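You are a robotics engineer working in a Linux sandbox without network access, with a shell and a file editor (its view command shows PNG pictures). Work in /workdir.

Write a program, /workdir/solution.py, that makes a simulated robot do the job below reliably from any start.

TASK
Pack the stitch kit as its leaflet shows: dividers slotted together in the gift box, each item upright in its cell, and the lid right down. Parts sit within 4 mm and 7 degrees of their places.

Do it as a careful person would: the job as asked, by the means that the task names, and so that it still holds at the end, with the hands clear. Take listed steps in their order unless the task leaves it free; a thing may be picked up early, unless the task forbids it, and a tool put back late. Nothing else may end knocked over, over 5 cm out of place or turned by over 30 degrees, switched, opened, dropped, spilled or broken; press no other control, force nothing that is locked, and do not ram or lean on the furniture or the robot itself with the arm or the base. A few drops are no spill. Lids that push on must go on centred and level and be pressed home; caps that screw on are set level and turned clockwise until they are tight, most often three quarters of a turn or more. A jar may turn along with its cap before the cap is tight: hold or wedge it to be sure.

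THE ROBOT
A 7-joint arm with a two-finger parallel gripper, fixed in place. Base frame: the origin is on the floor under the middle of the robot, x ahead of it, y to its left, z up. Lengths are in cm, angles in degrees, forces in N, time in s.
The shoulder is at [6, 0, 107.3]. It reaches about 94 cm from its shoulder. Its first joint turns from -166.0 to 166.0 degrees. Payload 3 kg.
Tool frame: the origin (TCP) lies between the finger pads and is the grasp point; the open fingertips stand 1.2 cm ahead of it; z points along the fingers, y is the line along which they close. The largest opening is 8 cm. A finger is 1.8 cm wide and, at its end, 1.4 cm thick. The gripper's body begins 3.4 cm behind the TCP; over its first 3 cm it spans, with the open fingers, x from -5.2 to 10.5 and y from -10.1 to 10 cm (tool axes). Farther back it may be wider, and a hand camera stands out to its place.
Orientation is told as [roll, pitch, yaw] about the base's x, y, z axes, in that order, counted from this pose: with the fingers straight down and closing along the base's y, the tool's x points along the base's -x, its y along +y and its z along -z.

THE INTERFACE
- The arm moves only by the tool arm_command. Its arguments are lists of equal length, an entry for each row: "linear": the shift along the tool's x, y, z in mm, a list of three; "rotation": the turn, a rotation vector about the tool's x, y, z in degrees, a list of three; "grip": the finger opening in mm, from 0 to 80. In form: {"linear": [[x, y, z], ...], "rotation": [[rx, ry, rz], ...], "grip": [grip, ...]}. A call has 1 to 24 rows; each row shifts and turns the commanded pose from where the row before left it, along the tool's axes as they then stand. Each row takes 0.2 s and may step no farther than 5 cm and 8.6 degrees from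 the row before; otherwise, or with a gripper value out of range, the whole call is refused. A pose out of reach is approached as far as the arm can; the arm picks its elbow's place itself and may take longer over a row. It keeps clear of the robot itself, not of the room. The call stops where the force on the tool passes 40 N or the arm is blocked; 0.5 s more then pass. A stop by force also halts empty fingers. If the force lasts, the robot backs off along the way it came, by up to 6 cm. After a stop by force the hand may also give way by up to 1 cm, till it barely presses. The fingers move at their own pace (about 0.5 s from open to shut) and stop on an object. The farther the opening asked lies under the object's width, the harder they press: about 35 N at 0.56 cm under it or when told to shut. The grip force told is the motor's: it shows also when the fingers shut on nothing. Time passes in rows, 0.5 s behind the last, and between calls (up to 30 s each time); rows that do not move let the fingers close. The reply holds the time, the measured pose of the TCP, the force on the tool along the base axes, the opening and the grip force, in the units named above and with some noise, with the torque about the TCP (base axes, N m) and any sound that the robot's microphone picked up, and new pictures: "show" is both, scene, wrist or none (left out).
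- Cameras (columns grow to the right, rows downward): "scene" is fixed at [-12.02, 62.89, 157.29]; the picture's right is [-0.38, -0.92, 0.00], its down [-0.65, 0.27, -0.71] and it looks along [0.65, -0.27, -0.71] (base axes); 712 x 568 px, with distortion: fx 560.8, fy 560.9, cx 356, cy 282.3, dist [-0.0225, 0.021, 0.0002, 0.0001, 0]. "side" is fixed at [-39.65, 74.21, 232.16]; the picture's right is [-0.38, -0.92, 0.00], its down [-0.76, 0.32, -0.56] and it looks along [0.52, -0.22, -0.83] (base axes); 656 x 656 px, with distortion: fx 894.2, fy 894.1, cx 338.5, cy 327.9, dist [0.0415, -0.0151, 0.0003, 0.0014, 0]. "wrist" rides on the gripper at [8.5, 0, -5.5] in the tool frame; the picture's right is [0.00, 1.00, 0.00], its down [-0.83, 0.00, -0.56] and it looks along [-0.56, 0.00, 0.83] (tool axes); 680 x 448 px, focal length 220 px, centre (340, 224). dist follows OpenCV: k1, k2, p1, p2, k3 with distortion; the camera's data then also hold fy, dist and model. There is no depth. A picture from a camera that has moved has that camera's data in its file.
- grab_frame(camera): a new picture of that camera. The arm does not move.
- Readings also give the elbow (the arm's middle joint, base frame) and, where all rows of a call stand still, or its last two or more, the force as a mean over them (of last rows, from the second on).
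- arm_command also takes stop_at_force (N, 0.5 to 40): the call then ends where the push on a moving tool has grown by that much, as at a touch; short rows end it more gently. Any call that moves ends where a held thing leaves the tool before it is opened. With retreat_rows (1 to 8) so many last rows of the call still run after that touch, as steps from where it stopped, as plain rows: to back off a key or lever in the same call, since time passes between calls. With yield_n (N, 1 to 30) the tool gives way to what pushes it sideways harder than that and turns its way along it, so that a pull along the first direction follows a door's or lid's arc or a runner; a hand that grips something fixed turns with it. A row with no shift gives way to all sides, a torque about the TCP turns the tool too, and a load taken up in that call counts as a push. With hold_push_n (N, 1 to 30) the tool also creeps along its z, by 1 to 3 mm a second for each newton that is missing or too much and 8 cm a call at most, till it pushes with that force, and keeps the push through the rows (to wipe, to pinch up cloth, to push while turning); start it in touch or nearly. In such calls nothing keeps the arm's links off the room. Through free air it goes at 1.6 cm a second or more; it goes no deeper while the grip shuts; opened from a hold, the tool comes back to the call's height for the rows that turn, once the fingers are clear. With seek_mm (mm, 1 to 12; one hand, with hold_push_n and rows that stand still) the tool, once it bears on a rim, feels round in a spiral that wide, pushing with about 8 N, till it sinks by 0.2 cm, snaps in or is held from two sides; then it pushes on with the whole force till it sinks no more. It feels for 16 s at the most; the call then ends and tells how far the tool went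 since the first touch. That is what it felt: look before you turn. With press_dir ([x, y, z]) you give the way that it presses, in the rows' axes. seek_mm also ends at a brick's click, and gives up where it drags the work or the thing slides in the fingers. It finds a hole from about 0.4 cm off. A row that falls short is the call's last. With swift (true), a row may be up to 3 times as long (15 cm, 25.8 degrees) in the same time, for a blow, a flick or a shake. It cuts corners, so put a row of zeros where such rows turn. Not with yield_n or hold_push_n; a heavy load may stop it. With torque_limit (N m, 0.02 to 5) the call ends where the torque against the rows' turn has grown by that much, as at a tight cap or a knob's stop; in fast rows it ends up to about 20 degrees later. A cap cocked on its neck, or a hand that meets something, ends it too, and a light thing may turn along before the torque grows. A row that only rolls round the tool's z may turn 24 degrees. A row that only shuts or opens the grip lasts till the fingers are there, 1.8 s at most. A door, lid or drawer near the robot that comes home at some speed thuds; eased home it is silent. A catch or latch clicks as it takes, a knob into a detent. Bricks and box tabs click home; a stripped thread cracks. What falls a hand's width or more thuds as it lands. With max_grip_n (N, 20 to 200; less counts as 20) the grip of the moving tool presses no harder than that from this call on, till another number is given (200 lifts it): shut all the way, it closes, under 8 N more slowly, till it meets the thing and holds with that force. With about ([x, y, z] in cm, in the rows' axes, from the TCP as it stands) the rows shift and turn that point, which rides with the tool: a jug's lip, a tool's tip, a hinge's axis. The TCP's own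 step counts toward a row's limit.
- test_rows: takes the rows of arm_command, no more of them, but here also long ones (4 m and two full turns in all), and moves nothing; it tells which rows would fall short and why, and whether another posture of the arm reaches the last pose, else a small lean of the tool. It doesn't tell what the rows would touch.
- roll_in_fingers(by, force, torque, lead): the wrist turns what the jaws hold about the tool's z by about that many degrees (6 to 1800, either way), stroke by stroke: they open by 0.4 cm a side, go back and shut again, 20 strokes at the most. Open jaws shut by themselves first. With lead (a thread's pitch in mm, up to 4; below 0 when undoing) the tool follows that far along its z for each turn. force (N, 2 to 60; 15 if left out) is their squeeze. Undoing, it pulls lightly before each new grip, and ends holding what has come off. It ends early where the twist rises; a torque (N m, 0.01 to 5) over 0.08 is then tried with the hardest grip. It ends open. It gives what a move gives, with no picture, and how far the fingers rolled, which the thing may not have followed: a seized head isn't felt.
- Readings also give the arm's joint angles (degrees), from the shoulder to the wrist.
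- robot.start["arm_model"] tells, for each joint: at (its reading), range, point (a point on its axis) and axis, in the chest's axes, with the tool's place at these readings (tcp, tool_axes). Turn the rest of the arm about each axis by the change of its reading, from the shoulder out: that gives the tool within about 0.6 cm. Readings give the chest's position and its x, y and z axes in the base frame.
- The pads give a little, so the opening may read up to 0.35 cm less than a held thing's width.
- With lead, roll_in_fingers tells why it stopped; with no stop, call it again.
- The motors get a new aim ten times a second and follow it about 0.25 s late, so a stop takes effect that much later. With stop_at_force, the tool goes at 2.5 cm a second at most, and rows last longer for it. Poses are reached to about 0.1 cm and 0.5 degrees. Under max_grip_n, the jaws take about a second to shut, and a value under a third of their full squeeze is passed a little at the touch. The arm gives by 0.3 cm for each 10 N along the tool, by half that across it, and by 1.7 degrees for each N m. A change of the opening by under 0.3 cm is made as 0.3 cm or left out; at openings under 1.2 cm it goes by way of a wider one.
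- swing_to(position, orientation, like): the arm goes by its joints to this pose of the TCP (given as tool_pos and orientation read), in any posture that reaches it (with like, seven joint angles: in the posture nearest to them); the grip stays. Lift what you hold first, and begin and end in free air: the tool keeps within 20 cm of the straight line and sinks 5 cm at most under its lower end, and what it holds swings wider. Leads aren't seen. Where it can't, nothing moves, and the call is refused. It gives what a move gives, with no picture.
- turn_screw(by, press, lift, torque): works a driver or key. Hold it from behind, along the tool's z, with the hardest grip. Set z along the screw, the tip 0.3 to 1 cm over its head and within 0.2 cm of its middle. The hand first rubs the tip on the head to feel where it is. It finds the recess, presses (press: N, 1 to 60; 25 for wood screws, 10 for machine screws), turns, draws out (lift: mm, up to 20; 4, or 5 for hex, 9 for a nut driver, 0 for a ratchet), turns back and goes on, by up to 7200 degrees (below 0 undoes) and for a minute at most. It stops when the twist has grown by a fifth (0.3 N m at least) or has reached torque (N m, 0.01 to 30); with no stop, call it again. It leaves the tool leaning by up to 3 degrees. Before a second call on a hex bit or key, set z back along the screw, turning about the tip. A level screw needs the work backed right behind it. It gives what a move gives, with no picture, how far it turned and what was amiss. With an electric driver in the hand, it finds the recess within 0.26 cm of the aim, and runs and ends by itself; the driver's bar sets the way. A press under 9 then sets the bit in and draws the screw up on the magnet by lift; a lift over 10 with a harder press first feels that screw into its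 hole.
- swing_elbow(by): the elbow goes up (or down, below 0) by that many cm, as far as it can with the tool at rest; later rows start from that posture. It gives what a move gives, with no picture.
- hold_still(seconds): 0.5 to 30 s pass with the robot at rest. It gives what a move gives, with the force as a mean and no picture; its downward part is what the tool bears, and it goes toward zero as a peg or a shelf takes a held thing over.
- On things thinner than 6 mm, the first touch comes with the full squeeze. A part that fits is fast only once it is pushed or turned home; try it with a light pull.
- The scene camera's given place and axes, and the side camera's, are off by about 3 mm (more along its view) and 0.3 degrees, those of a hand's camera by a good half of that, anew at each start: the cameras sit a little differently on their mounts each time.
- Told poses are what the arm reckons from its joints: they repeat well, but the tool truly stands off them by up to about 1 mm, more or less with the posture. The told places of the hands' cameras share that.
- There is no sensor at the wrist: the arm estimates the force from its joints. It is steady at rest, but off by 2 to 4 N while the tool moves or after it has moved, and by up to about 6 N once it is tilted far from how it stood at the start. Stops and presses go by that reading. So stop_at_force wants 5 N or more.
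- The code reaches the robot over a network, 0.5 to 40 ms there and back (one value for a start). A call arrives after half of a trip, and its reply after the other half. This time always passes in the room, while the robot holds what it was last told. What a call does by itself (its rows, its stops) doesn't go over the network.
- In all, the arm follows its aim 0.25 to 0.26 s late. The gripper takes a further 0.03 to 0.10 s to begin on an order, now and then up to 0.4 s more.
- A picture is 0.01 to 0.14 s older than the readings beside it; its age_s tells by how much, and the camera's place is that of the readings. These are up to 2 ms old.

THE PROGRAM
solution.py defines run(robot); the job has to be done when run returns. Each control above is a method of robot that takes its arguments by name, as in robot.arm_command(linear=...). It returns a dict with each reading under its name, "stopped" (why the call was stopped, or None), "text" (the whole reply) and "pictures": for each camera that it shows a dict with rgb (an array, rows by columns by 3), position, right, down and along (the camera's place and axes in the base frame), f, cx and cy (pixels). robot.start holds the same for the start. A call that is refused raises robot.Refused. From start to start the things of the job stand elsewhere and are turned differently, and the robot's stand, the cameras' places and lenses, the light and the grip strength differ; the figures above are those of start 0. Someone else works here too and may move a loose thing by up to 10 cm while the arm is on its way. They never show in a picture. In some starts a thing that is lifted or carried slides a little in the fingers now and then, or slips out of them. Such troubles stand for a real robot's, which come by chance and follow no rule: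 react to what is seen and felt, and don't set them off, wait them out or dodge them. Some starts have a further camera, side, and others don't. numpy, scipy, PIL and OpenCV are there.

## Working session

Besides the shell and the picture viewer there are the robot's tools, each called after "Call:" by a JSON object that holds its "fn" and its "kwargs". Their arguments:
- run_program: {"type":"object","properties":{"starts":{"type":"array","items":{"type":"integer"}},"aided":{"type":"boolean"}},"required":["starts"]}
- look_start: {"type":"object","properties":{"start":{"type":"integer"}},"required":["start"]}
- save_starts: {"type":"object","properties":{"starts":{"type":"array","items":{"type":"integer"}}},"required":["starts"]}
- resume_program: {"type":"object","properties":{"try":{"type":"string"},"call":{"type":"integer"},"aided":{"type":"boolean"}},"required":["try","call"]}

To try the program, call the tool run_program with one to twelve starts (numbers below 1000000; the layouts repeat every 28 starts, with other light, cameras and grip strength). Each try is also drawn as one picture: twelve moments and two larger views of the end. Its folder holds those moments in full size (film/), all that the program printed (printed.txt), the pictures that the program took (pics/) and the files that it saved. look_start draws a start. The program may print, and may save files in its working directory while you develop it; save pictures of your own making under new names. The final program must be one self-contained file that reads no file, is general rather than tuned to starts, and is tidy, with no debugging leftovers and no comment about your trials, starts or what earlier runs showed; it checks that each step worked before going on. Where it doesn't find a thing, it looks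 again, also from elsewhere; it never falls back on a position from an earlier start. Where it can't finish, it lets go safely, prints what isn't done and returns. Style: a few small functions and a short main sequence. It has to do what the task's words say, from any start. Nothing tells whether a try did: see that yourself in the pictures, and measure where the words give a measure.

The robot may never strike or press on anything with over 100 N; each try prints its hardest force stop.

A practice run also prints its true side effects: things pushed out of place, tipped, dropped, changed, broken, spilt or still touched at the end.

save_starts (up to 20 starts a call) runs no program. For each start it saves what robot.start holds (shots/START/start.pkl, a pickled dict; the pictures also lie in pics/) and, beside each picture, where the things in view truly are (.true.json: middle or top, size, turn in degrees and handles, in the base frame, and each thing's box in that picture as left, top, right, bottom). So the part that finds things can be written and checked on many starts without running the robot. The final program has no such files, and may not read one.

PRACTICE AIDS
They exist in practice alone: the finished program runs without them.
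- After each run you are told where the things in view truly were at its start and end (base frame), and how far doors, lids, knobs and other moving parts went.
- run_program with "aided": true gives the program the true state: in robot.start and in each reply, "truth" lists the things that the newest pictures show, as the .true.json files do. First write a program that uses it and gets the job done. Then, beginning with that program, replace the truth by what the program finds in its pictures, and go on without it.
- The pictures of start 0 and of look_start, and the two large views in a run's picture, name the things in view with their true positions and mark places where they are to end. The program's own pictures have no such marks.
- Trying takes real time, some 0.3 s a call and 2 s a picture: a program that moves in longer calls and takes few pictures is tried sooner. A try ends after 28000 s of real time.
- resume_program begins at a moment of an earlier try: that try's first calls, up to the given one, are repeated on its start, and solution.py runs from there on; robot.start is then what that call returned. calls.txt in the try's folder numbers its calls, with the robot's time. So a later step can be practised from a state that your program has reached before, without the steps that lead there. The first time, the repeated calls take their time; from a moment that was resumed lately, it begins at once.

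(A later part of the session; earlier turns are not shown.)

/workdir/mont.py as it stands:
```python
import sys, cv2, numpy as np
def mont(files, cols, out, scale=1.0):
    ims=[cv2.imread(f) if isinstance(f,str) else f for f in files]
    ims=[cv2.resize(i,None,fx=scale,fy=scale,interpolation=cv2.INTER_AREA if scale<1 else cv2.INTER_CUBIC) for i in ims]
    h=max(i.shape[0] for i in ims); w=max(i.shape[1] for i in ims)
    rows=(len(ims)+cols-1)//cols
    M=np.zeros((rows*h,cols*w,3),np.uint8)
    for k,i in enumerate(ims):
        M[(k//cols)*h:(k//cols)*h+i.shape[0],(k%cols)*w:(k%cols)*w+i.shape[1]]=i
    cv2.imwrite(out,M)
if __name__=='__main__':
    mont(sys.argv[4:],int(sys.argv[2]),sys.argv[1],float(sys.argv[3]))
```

Call:
{"fn": "run_program", "kwargs": {"starts": [0], "aided": true}}

```text
start 0: the program ran to its end; ended at 34 s after 40 calls; force stops 0; side effects: none; picture: runs/004_start0/film.png
truly, at the start (base frame, cm): teal gift box middle [63.3, 42.1, 77.2], turned -45.0 degrees; long divider middle [53.7, 32.5, 76.4], turned -45.0 degrees; short divider middle [69.3, 23.3, 76.4], turned 45.0 degrees; short divider middle [73.0, 19.6, 76.4], turned 45.0 degrees; short divider middle [76.7, 16.0, 76.4], turned 45.0 degrees; short divider middle [80.3, 12.3, 76.4], turned 45.0 degrees; red thread spool middle [63.7, 30.3, 76.8], turned 31.0 degrees; yellow thread spool middle [46.0, 72.6, 76.8], turned 8.0 degrees; green thread spool middle [26.0, 54.6, 76.8], turned 156.0 degrees; blue thread spool middle [58.1, 33.6, 76.8], turned -69.0 degrees; purple thread spool middle [29.0, 63.5, 76.8], turned -6.0 degrees; black thread spool middle [37.0, 69.2, 76.8], turned 80.0 degrees; pink bead pot middle [49.4, 68.2, 76.7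], turned 0.0 degrees; brass thimble middle [33.8, 45.8, 76.0], turned 31.0 degrees; orange tape measure middle [56.2, 66.8, 75.7], turned -137.0 degrees; silver pin tin middle [52.9, 61.5, 75.7], turned 139.0 degrees
truly, at the end (base frame, cm): teal gift box middle [63.3, 42.1, 77.2], turned -45.0 degrees; long divider middle [53.7, 32.5, 76.4], turned -45.0 degrees; short divider middle [69.3, 23.3, 76.4], turned 45.0 degrees; short divider middle [73.0, 19.6, 76.4], turned 45.0 degrees; short divider middle [76.7, 16.0, 76.4], turned 45.0 degrees; short divider middle [80.3, 12.3, 76.4], turned 45.0 degrees; red thread spool middle [63.7, 30.3, 76.8], turned 31.0 degrees; yellow thread spool middle [46.0, 72.6, 76.8], turned 8.0 degrees; green thread spool middle [26.0, 54.6, 76.8], turned 156.0 degrees; blue thread spool middle [58.1, 33.6, 76.8], turned -69.0 degrees; purple thread spool middle [29.0, 63.5, 76.8], turned -6.0 degrees; black thread spool middle [37.0, 69.2, 76.8], turned 80.0 degrees; pink bead pot middle [49.4, 68.2, 76.7], turned 0.0 degrees; brass thimble middle [33.8, 45.8, 76.0], turned 31.0 degrees; orange tape measure middle [56.2, 66.8, 75.7], turned -137.0 degrees; silver pin tin middle [52.9, 61.5, 75.7], turned 139.0 degrees
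 16.5, 57.7, -16.0, 49.9, 4.3] 4.4
go [61.18 68.26 93.  ] -> [61.56, 67.22, 93.4] [-0.1, -20.0, 45.0] [0.8, -1.2, -1.6] None [47.4, 74.4, 13.0, 25.4, -16.0, 61.0, 9.1] 6.0
go [69.66 59.78 93.  ] -> [70.0, 58.81, 93.37] [0.1, -20.0, 45.1] [0.0, -1.0, -2.3] None [38.2, 67.8, 11.0, 37.6, -10.5, 55.3, 0.0] 7.2
go [77.44 50.59 93.  ] -> [77.76, 49.39, 93.23] [0.0, -20.0, 45.0] [1.1, -1.9, -1.8] None [30.4, 73.0, 11.9, 28.2, -8.1, 59.7, -10.1] 8.5
go [76.03 49.17 88.  ] -> [76.49, 48.11, 88.45] [-0.2, -20.1, 45.0] [0.4, -2.4, -2.5] None [28.3, 63.5, 10.2, 52.8, -6.6, 44.5, -9.7] 9.4
go [68.25 58.36 88.  ] -> [68.72, 57.24, 88.35] [-0.1, -20.0, 45.0] [1.6, -0.2, -1.5] None [37.5, 61.8, 8.4, 55.8, -8.7, 42.9, 0.6] 11.3
go [60.47 67.56 88.  ] -> [60.95, 66.4, 88.28] [-0.1, -19.9, 45.0] [1.4, -2.2, -0.7] None [47.6, 67.1, 6.6, 45.9, -10.3, 47.6, 9.8] 13.2
go [ 63.3  42.1 100. ] -> [63.74, 41.01, 100.28] [0.4, -0.3, 45.2] [0.1, -1.2, -1.5] None [28.3, 32.1, 8.9, 83.3, -4.8, 64.7, -7.3] 15.1
go [63.3 42.1 90. ] -> [63.72, 40.97, 90.31] [0.2, -0.1, 45.2] [-0.4, 0.9, -1.7] None [28.6, 38.6, 8.3, 87.8, -6.1, 53.9, -6.5] 16.4
go [63.3 42.1 84. ] -> [63.75, 40.98, 84.44] [0.2, -0.2, 45.2] [-0.4, -0.9, 0.2] None [29.0, 44.0, 7.8, 87.9, -6.9, 48.4, -6.1] 17.3
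go [54.11 32.91 84.  ] -> [54.54, 31.79, 84.32] [0.0, -0.2, 45.1] [1.4, -1.6, -1.5] None [24.7, 25.6, 8.3, 120.9, -6.5, 33.7, -7.5] 18.5
go [74.61 18.06 86.  ] -> [75.11, 17.04, 86.3] [0.2, 0.1, 45.2] [-1.8, -2.1, -1.1] None [9.5, 42.8, 5.3, 86.6, -4.5, 51.1, -28.9] 20.2
go [86.63 30.08 86.  ] -> [82.83, 24.8, 86.28] [-0.1, 0.0, 45.2] [0.0, -2.0, -1.3] None [16.6, 76.2, 4.8, 25.8, -4.9, 78.1, -26.4] 21.6
go [45.62 59.78 92.  ] -> [41.87, 54.56, 92.38] [-0.2, -0.1, 45.0] [1.1, -1.1, -0.9] None [49.4, 27.6, 8.1, 102.9, -5.2, 49.9, 15.0] 25.0
go [38.55 52.71 84.  ] -> [34.73, 47.45, 84.35] [0.0, -0.2, 45.1] [-1.0, 0.1, -2.2] None [50.0, 22.4, 8.5, 126.4, -6.3, 31.5, 18.1] 26.1
go [74.61 18.06 90.  ] -> [70.78, 12.81, 90.29] [-0.2, 0.5, -45.3] [-1.0, -0.4, -1.0] None [26.1, 31.8, -16.9, 100.7, 12.0, 49.6, 49.0] 29.0
go [69.31 23.36 82.  ] -> [65.45, 18.08, 82.28] [-0.1, 0.2, -45.1] [0.2, -1.3, -0.6] None [30.7, 34.2, -14.1, 110.6, 13.5, 37.0, 53.2] 30.3
go [86.63 30.08 86.  ] -> [82.74, 24.76, 86.26] [0.0, 0.0, -45.1] [0.6, -2.7, -0.7] None [21.8, 72.7, -11.9, 32.9, 11.8, 75.1, 60.3] 32.4
go [63.3 42.1 86. ] -> [59.45, 36.79, 86.35] [0.3, -0.1, -45.2] [-1.3, -0.7, 0.6] None [50.4, 33.7, -17.2, 104.6, 13.7, 43.4, 71.1] 34.5
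```

```bash
cd /workdir; ls runs/004_start0 runs/004_start0/pics | head -70; head -c 5000 runs/004_start0/printed.txt; cat runs/004_start0/calls.txt | head -20
```

```text
runs/004_start0:
calls.txt
film
film.png
pics
printed.txt
solution.py

runs/004_start0/pics:
000_scene.json
000_scene.png
000_side.json
000_side.png
000_wrist.json
000_wrist.png
002_wrist.json
002_wrist.png
004_wrist.json
004_wrist.png
007_wrist.json
007_wrist.png
009_wrist.json
009_wrist.png
011_wrist.json
011_wrist.png
013_wrist.json
013_wrist.png
016_wrist.json
016_wrist.png
018_wrist.json
018_wrist.png
020_wrist.json
020_wrist.png
023_wrist.json
023_wrist.png
025_wrist.json
025_wrist.png
027_wrist.json
027_wrist.png
029_wrist.json
029_wrist.png
032_wrist.json
032_wrist.png
034_wrist.json
034_wrist.png
036_wrist.json
036_wrist.png
039_wrist.json
039_wrist.png
041_wrist.json
041_wrist.png
043_wrist.json
043_wrist.png
046_wrist.json
046_wrist.png
[{'name': 'teal gift box', 'centre': [63.3, 42.1, 77.2], 'size': [21.8, 11.3, 4.6], 'yaw': -45.0, 'tilt': 0, 'foot_top_z': [74.9, 79.5]}, {'name': 'long divider', 'centre': [53.7, 32.5, 76.4], 'size': [21.0, 0.3, 3.0], 'yaw': -45.0, 'tilt': 0, 'foot_top_z': [74.9, 77.9]}, {'name': 'short divider', 'centre': [69.3, 23.3, 76.4], 'size': [10.5, 0.3, 3.0], 'yaw': 45.0, 'tilt': 0, 'foot_top_z': [74.9, 77.9]}, {'name': 'short divider', 'centre': [73.0, 19.6, 76.4], 'size': [10.5, 0.3, 3.0], 'yaw': 45.0, 'tilt': 0, 'foot_top_z': [74.9, 77.9]}, {'name': 'short divider', 'centre': [76.7, 16.0, 76.4], 'size': [10.5, 0.3, 3.0], 'yaw': 45.0, 'tilt': 0, 'foot_top_z': [74.9, 77.9]}, {'name': 'short divider', 'centre': [80.3, 12.3, 76.4], 'size': [10.5, 0.3, 3.0], 'yaw': 45.0, 'tilt': 0, 'foot_top_z': [74.9, 77.9]}, {'name': 'red thread spool', 'centre': [63.7, 30.3, 76.8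], 'size': [2.8, 2.8, 3.8], 'yaw': 31.0, 'tilt': 0, 'foot_top_z': [74.9, 78.7]}, {'name': 'yellow thread spool', 'centre': [46.0, 72.6, 76.8], 'size': [2.8, 2.8, 3.8], 'yaw': 8.0, 'tilt': 0, 'foot_top_z': [74.9, 78.7]}, {'name': 'green thread spool', 'centre': [26.0, 54.6, 76.8], 'size': [2.8, 2.8, 3.8], 'yaw': 156.0, 'tilt': 0, 'foot_top_z': [74.9, 78.7]}, {'name': 'blue thread spool', 'centre': [58.1, 33.6, 76.8], 'size': [2.8, 2.8, 3.8], 'yaw': -69.0, 'tilt': 0, 'foot_top_z': [74.9, 78.7]}, {'name': 'purple thread spool', 'centre': [29.0, 63.5, 76.8], 'size': [2.8, 2.8, 3.8], 'yaw': -6.0, 'tilt': 0, 'foot_top_z': [74.9, 78.7]}, {'name': 'black thread spool', 'centre': [37.0, 69.2, 76.8], 'size': [2.8, 2.8, 3.8], 'yaw': 80.0, 'tilt': 0, 'foot_top_z': [74.9, 78.7]}, {'name': 'pink bead pot', 'centre': [49.4, 68.2, 76.7], 'size': [3.0, 3.0, 3.7], 'yaw': 0.0, 'tilt': 0, 'foot_top_z': [74.9, 78.6]}, {'name': 'brass thimble', 'centre': [33.8, 45.8, 76.0], 'size': [1.9, 1.9, 2.2], 'yaw': 31.0, 'tilt': 0, 'foot_top_z': [74.9, 77.1]}, {'name': 'orange tape measure', 'centre': [56.2, 66.8, 75.7], 'size': [3.5, 3.5, 1.7], 'yaw': -137.0, 'tilt': 0, 'foot_top_z': [74.9, 76.6]}, {'name': 'silver pin tin', 'centre': [52.9, 61.5, 75.7], 'size': [3.3, 3.3, 1.7], 'yaw': 139.0, 'tilt': 0, 'foot_top_z': [74.9, 76.6]}]
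go [ 63.3  42.1 110. ] -> [63.31, 42.08, 110.08] [-0.3, 0.1, 45.1] [-0.8, -2.6, 0.5] None [23.0, 31.5, 19.0, 71.2, -10.3, 79.0, -3.7] 2.8
taken
[{'name': 'teal gift box', 'centre': [63.3, 42.1, 77.2], 'size': [21.8, 11.3, 4.6], 'yaw': -45.0, 'tilt': 0, 'foot_top_z': [74.9, 79.5]}, {'name': 'long divider', 'centre': [53.7, 32.5, 76.4], 'size': [21.0, 0.3, 3.0], 'yaw': -45.0, 'tilt': 0, 'foot_top_z': [74.9, 77.9]}, {'name': 'short divider', 'centre': [69.3, 23.3, 76.4], 'size': [10.5, 0.3, 3.0], 'yaw': 45.0, 'tilt': 0, 'foot_top_z': [74.9, 77.9]}, {'name': 'short divider', 'centre': [73.0, 19.6, 76.4], 'size': [10.5, 0.3, 3.0], 'yaw': 45.0, 'tilt': 0, 'foot_top_z': [74.9, 77.9]}, {'name': 'short divider', 'centre': [76.7, 16.0, 76.4], 'size': [10.5, 0.3, 3.0], 'yaw': 45.0, 'tilt': 0, 'foot_top_z': [74.9, 77.9]}, {'name': 'short divider', 'centre': [80.3, 12.3, 76.4], 'size': [10.5, 0.3, 3.0], 'yaw': 45.0, 'tilt': 0, 'foot_top_z': [74.9, 77.9]}, {'name': 'red thread spool', 'centre': [63.7, 30.3, 76.8], 'size': [2.8, 2.8, 3.8], 'yaw': 31.0, 'tilt': 0, 'foot_top_z': [74.9, 78.7]}, {'name': 'yellow thread spool', 'centre': [46.0, 72.6, 76.8], 'size': [2.8, 2.8, 3.8], 'yaw': 8.0, 'tilt': 0, 'foot_top_z': [74.9, 78.7]}, {'name': 'green thread spool', 'centre': [26.0, 54.6, 76.8], 'size': [2.8, 2.8, 3.8], 'yaw': 156.0, 'tilt': 0, 'foot_top_z': [74.9, 78.7]}, {'name': 'blue thread spool', 'centre': [58.1, 33.6, 76.8], 'size': [2.8, 2.8, 3.8], 'yaw': -69.0, 'tilt': 0, 'foot_top_z': [74.9, 78.7]}, {'name': 'purple thread spool', 'centre': [29.0, 63.5, 76.8], 'size': [2.8, 2.8, 3.8], 'yaw': -6.0, 'tilt': 0, 'foot_top_z': [74.9, 78.7]}, {'name': 'black thread spool', 'centre': [37.0, 69.2, 76.8], 'size': [2.8, 2.8, 3.8], 'yaw': 80.0, 'tilt': 0, 'foot_top_z': [74.9, 78.7]}, {'name': 'pink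 bead pot', 'centre': [49.4, 68.2, 76.7], 'size': [3.0, 3.0, 3.7], 'yaw': 0.0, 'tilt': 0, 'foot_top_z': [74.9, 78.6]}, {'name': 'brass thimble', 'centre': [33.8, 45.8, 76.0], 'size': [1.9, 1.9, 2.2], 'yaw': 31.0, 'tilt': 0, 'foot_top_z': [74.9, 77.1]}, {'name': 'orange tape measure', 'centre': [56.2, 66.8, 75.7], 'size': [3.5, 3.5, 1.7], 'yaw': -137.0, 'tilt': 0, 'foot_top_z': [74.9, 76.6]}, {'name': 'silver pin tin', 'centre': [52.9, 61.5, 75.7], 'size': [3.3, 3.3, 1.7], 'yaw': 139.0, 'tilt': 0, 'foot_top_z': [74.9, 76.6]}]
go [67.54 57.66 97.  ] -> [67.55, 57.65, 96.92] [-0.1, -19.8, 45.0] [-1.4, -1.0, -2.6] None [33.6, 54.4, 16.5, 57.7, -16.0, 49.9, 4.3] 4.4
go [61.18 68.26 93.  ] -> [61.56, 67.22, 93.4] [-0.1, -20.0, 45.0] [0.8, -1.2, -1.6] None [47.4, 74.4, 13.0, 25.4, -16.0, 61.0, 9.1] 6.0
go [69.66 59.78 93.  ] -> [70.0, 58.81, 93.37] [0.1, -20.0, 45.1] [0.0, -1.0, -2.3] None [38.2, 67.8, 11.0, 37.6, -10.5, 55.3, 0.0] 7.2
go [77.44 50.59 93.  ] -> [77.76, 49.39, 93.23] [0.0, -20.0,1 2.8 s arm_command
2 2.8 s grab_frame
3 4.4 s arm_command
4 4.4 s grab_frame
5 6.0 s arm_command
6 6.0 s grab_frame
7 7.2 s arm_command
8 7.2 s grab_frame
9 8.5 s arm_command
10 8.5 s grab_frame
11 9.4 s arm_command
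12 9.5 s grab_frame
13 11.3 s arm_command
14 11.3 s grab_frame
15 13.2 s arm_command
16 13.2 s grab_frame
17 15.1 s arm_command
18 15.1 s grab_frame
19 16.4 s arm_command
20 16.4 s grab_frame
```

View /workdir/runs/004_start0/film.png

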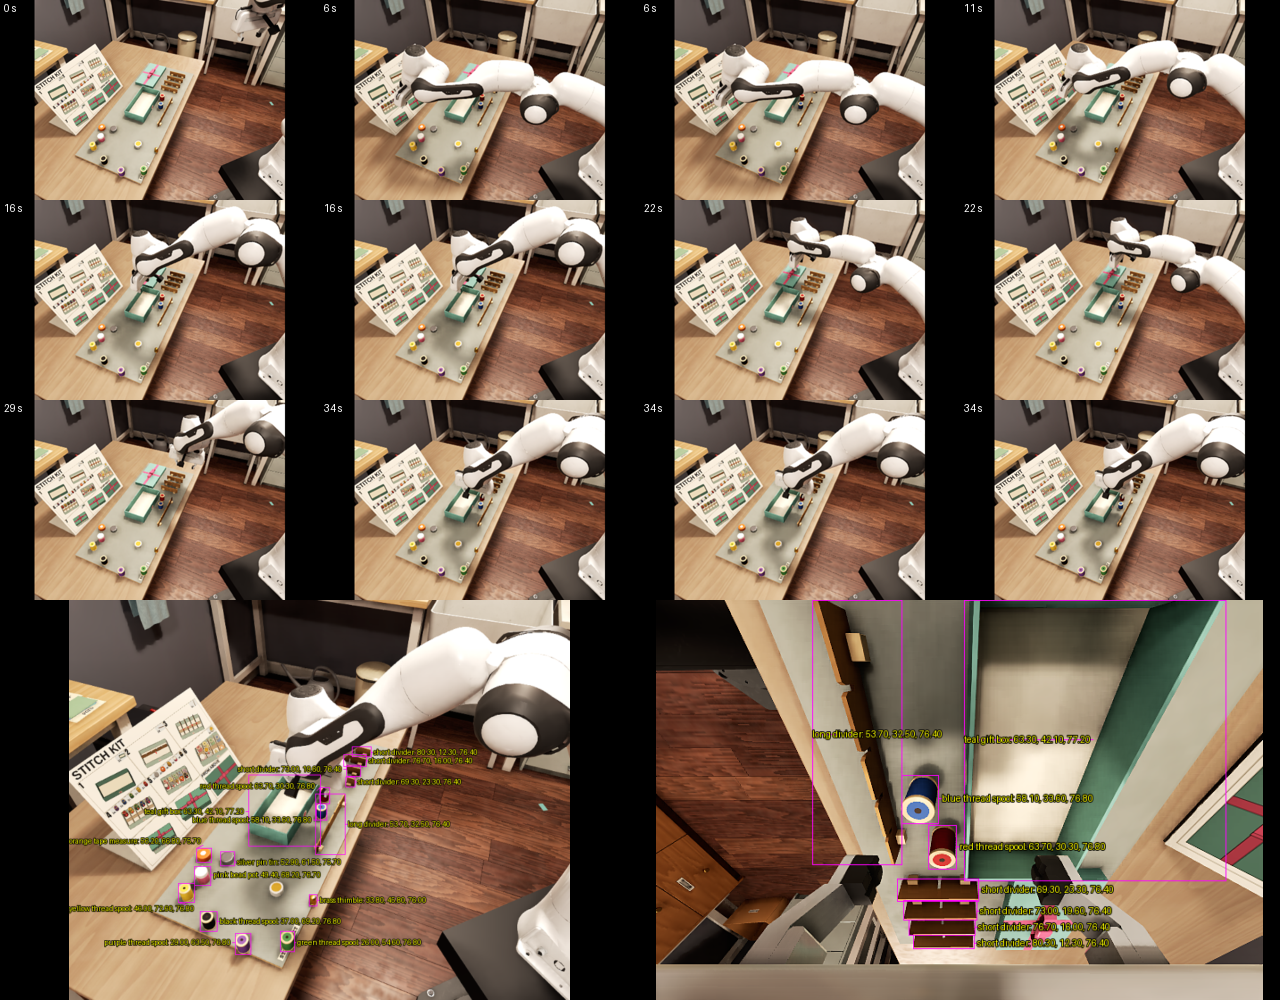

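```bash
cd /workdir; python3 -c "
import cv2,glob
from mont import mont
F=sorted(glob.glob('runs/004_start0/pics/*wrist.png'))[1:]
I=[cv2.imread(f)[::-1,::-1] for f in F]
mont(I[:9],3,'v/a.png'); mont(I[9:],3,'v/b.png')
"
```

```text
(no output)
```

View /workdir/v/a.png

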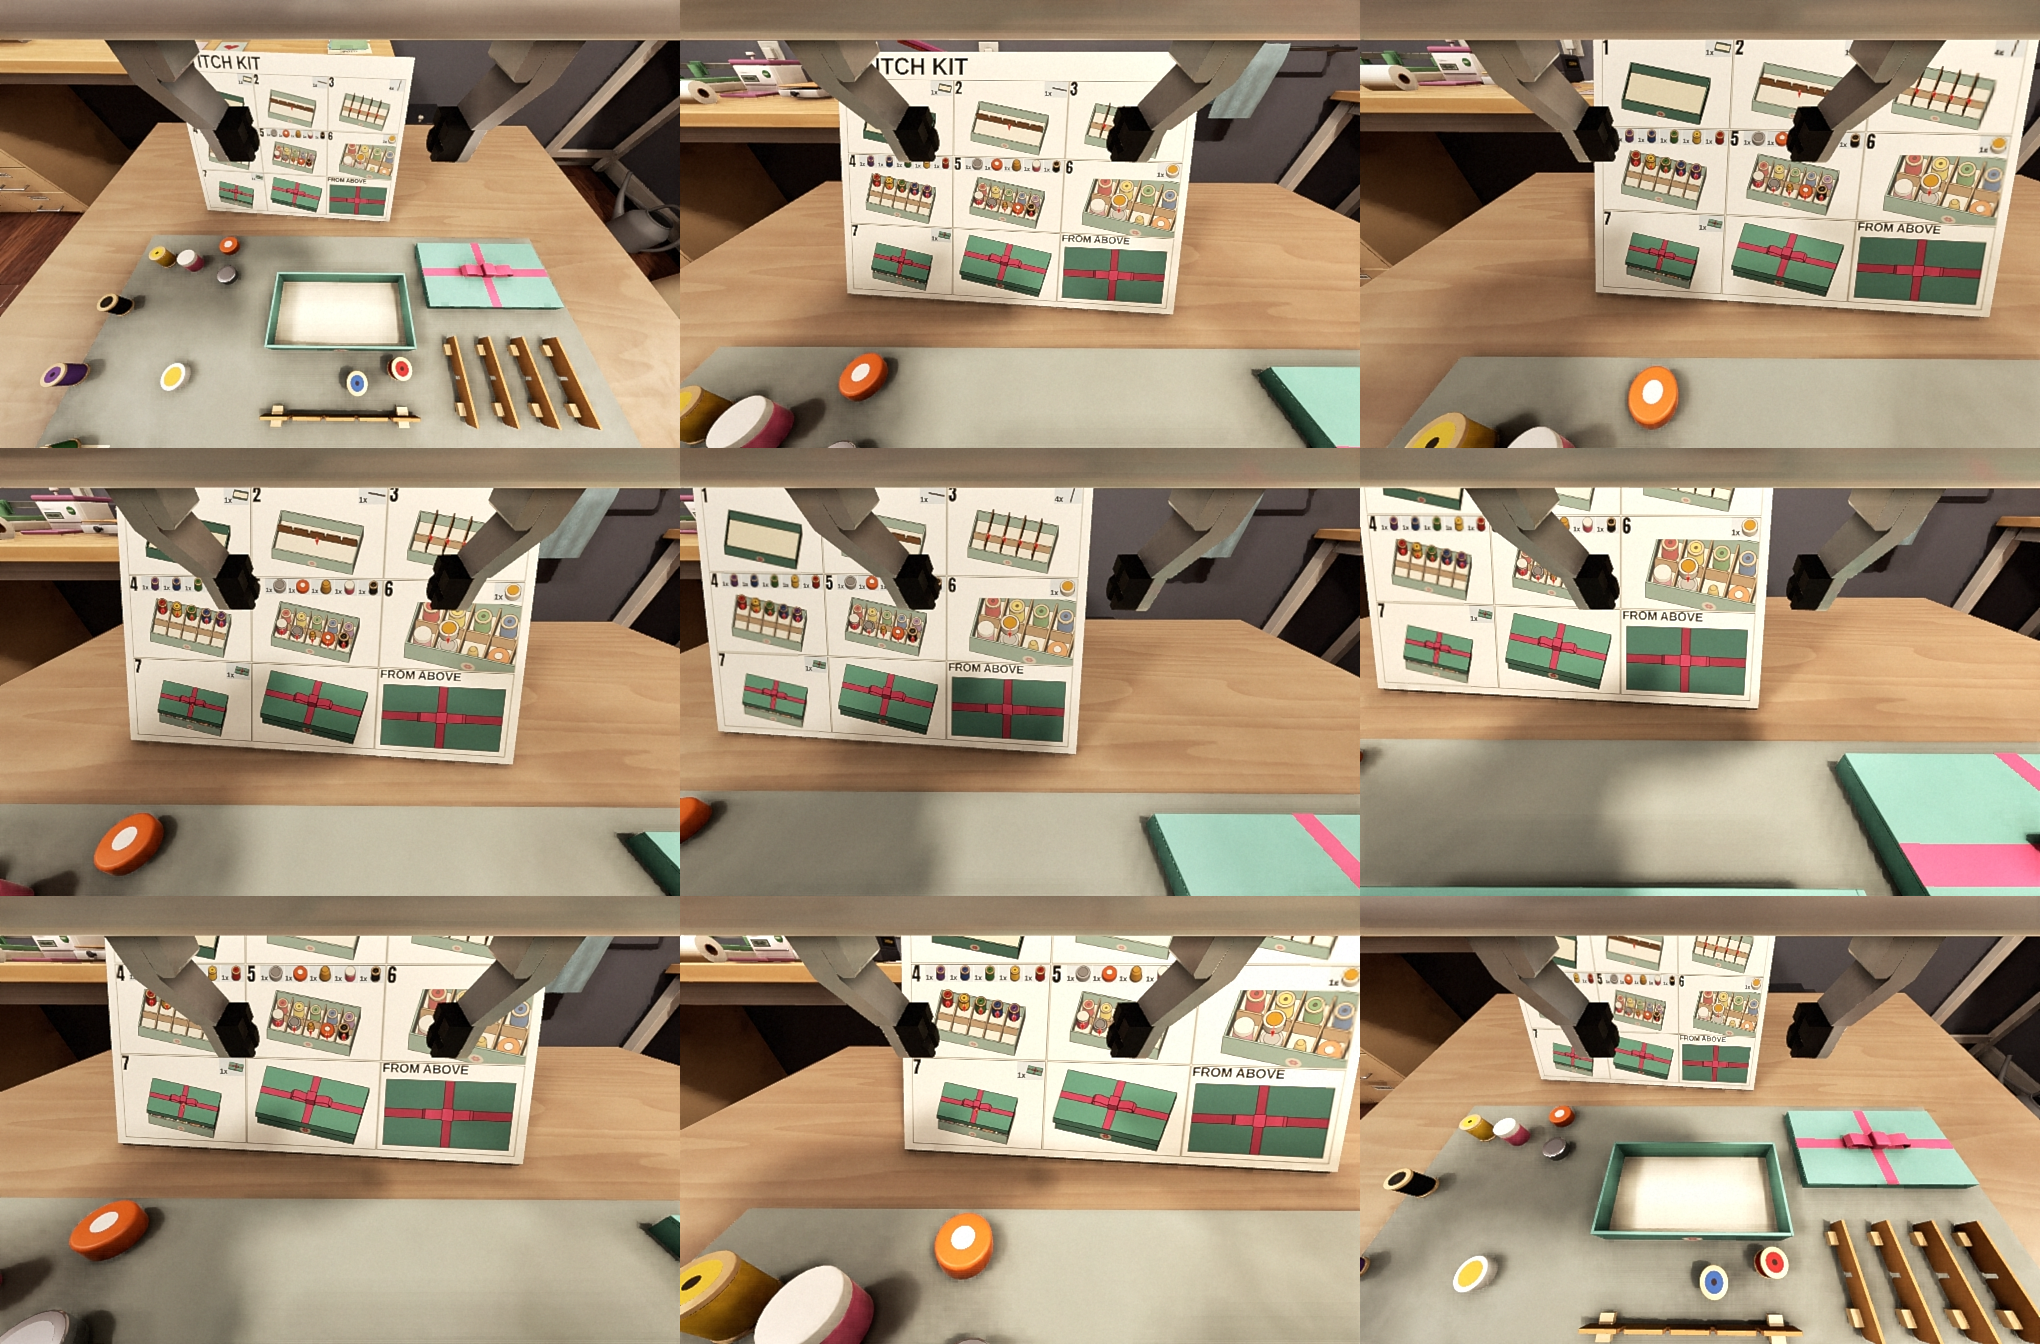

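View /workdir/v/b.png

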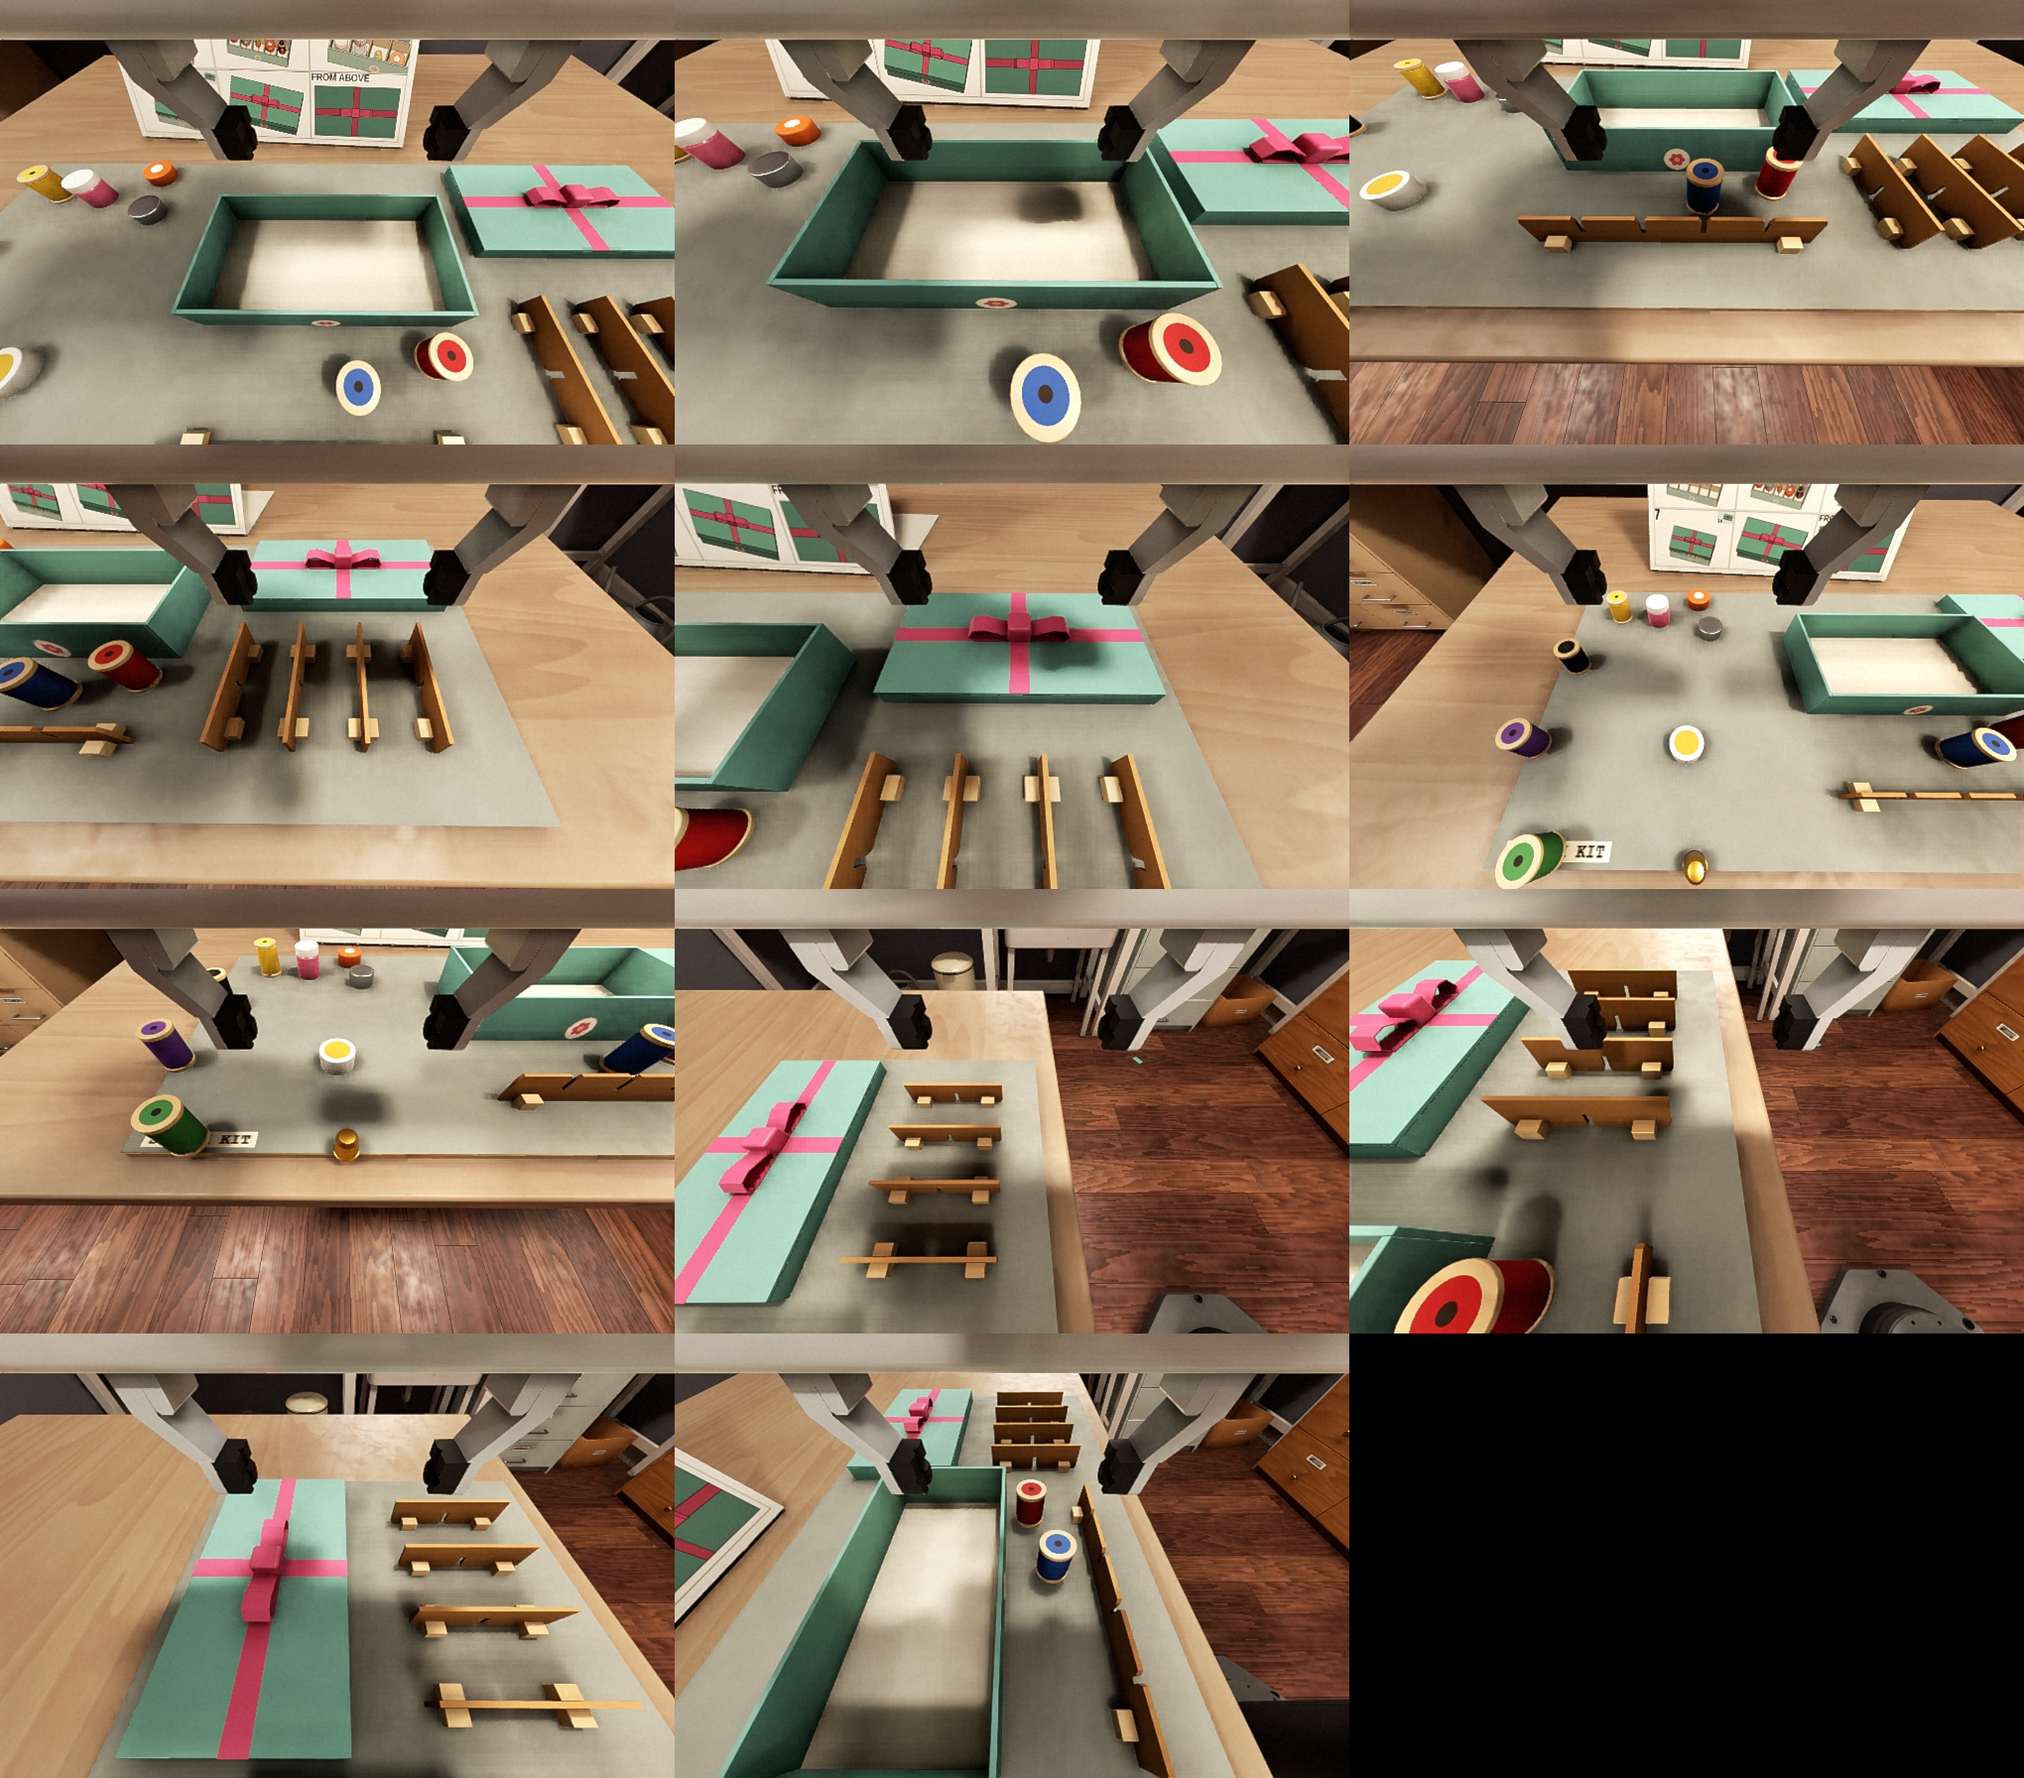

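```bash
cd /workdir; python3 -c "
import cv2,glob,numpy as np
from mont import mont
F=sorted(glob.glob('runs/004_start0/pics/*wrist.png'))[1:]
I=[cv2.imread(f)[::-1,::-1] for f in F]
c=[I[7][60:170,225:375],I[6][60:170,240:390],I[7][60:170,520:670]]
mont(c,3,'v/a.png',4.4)
ref=cv2.imread('shots/4/pics/000_scene.png')
# rectify all leaflets through feature matching
src=I[1].copy()
Hh=cv2.getPerspectiveTransform(np.float32([[150,52],[522,52],[493,314],[167,293]]),np.float32([[0,0],[600,0],[600,430],[0,430]]))
ref=cv2.warpPerspective(src,Hh,(600,430))
sift=cv2.SIFT_create(); k0,d0=sift.detectAndCompute(ref,None)
out=[]
for s in range(28):
    best=(0,None)
    for cam in ('scene','side'):
        im=cv2.resize(cv2.imread(f'shots/{s}/pics/000_{cam}.png'),None,fx=2,fy=2,interpolation=cv2.INTER_CUBIC)
        k,d=sift.detectAndCompute(im,None)
        m=[a for a,b in cv2.BFMatcher().knnMatch(d0,d,k=2) if a.distance<.85*b.distance]
        if len(m)<8: continue
        H,inl=cv2.findHomography(np.float32([k[a.trainIdx].pt for a in m]),np.float32([k0[a.queryIdx].pt for a in m]),cv2.RANSAC,4)
        if H is not None and inl.sum()>best[0]: best=(inl.sum(),cv2.warpPerspective(im,H,(600,430)))
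    out.append(best[1][165:305])
mont(out,3,'v/b.png',1)
"
```

```text
(no output)
```

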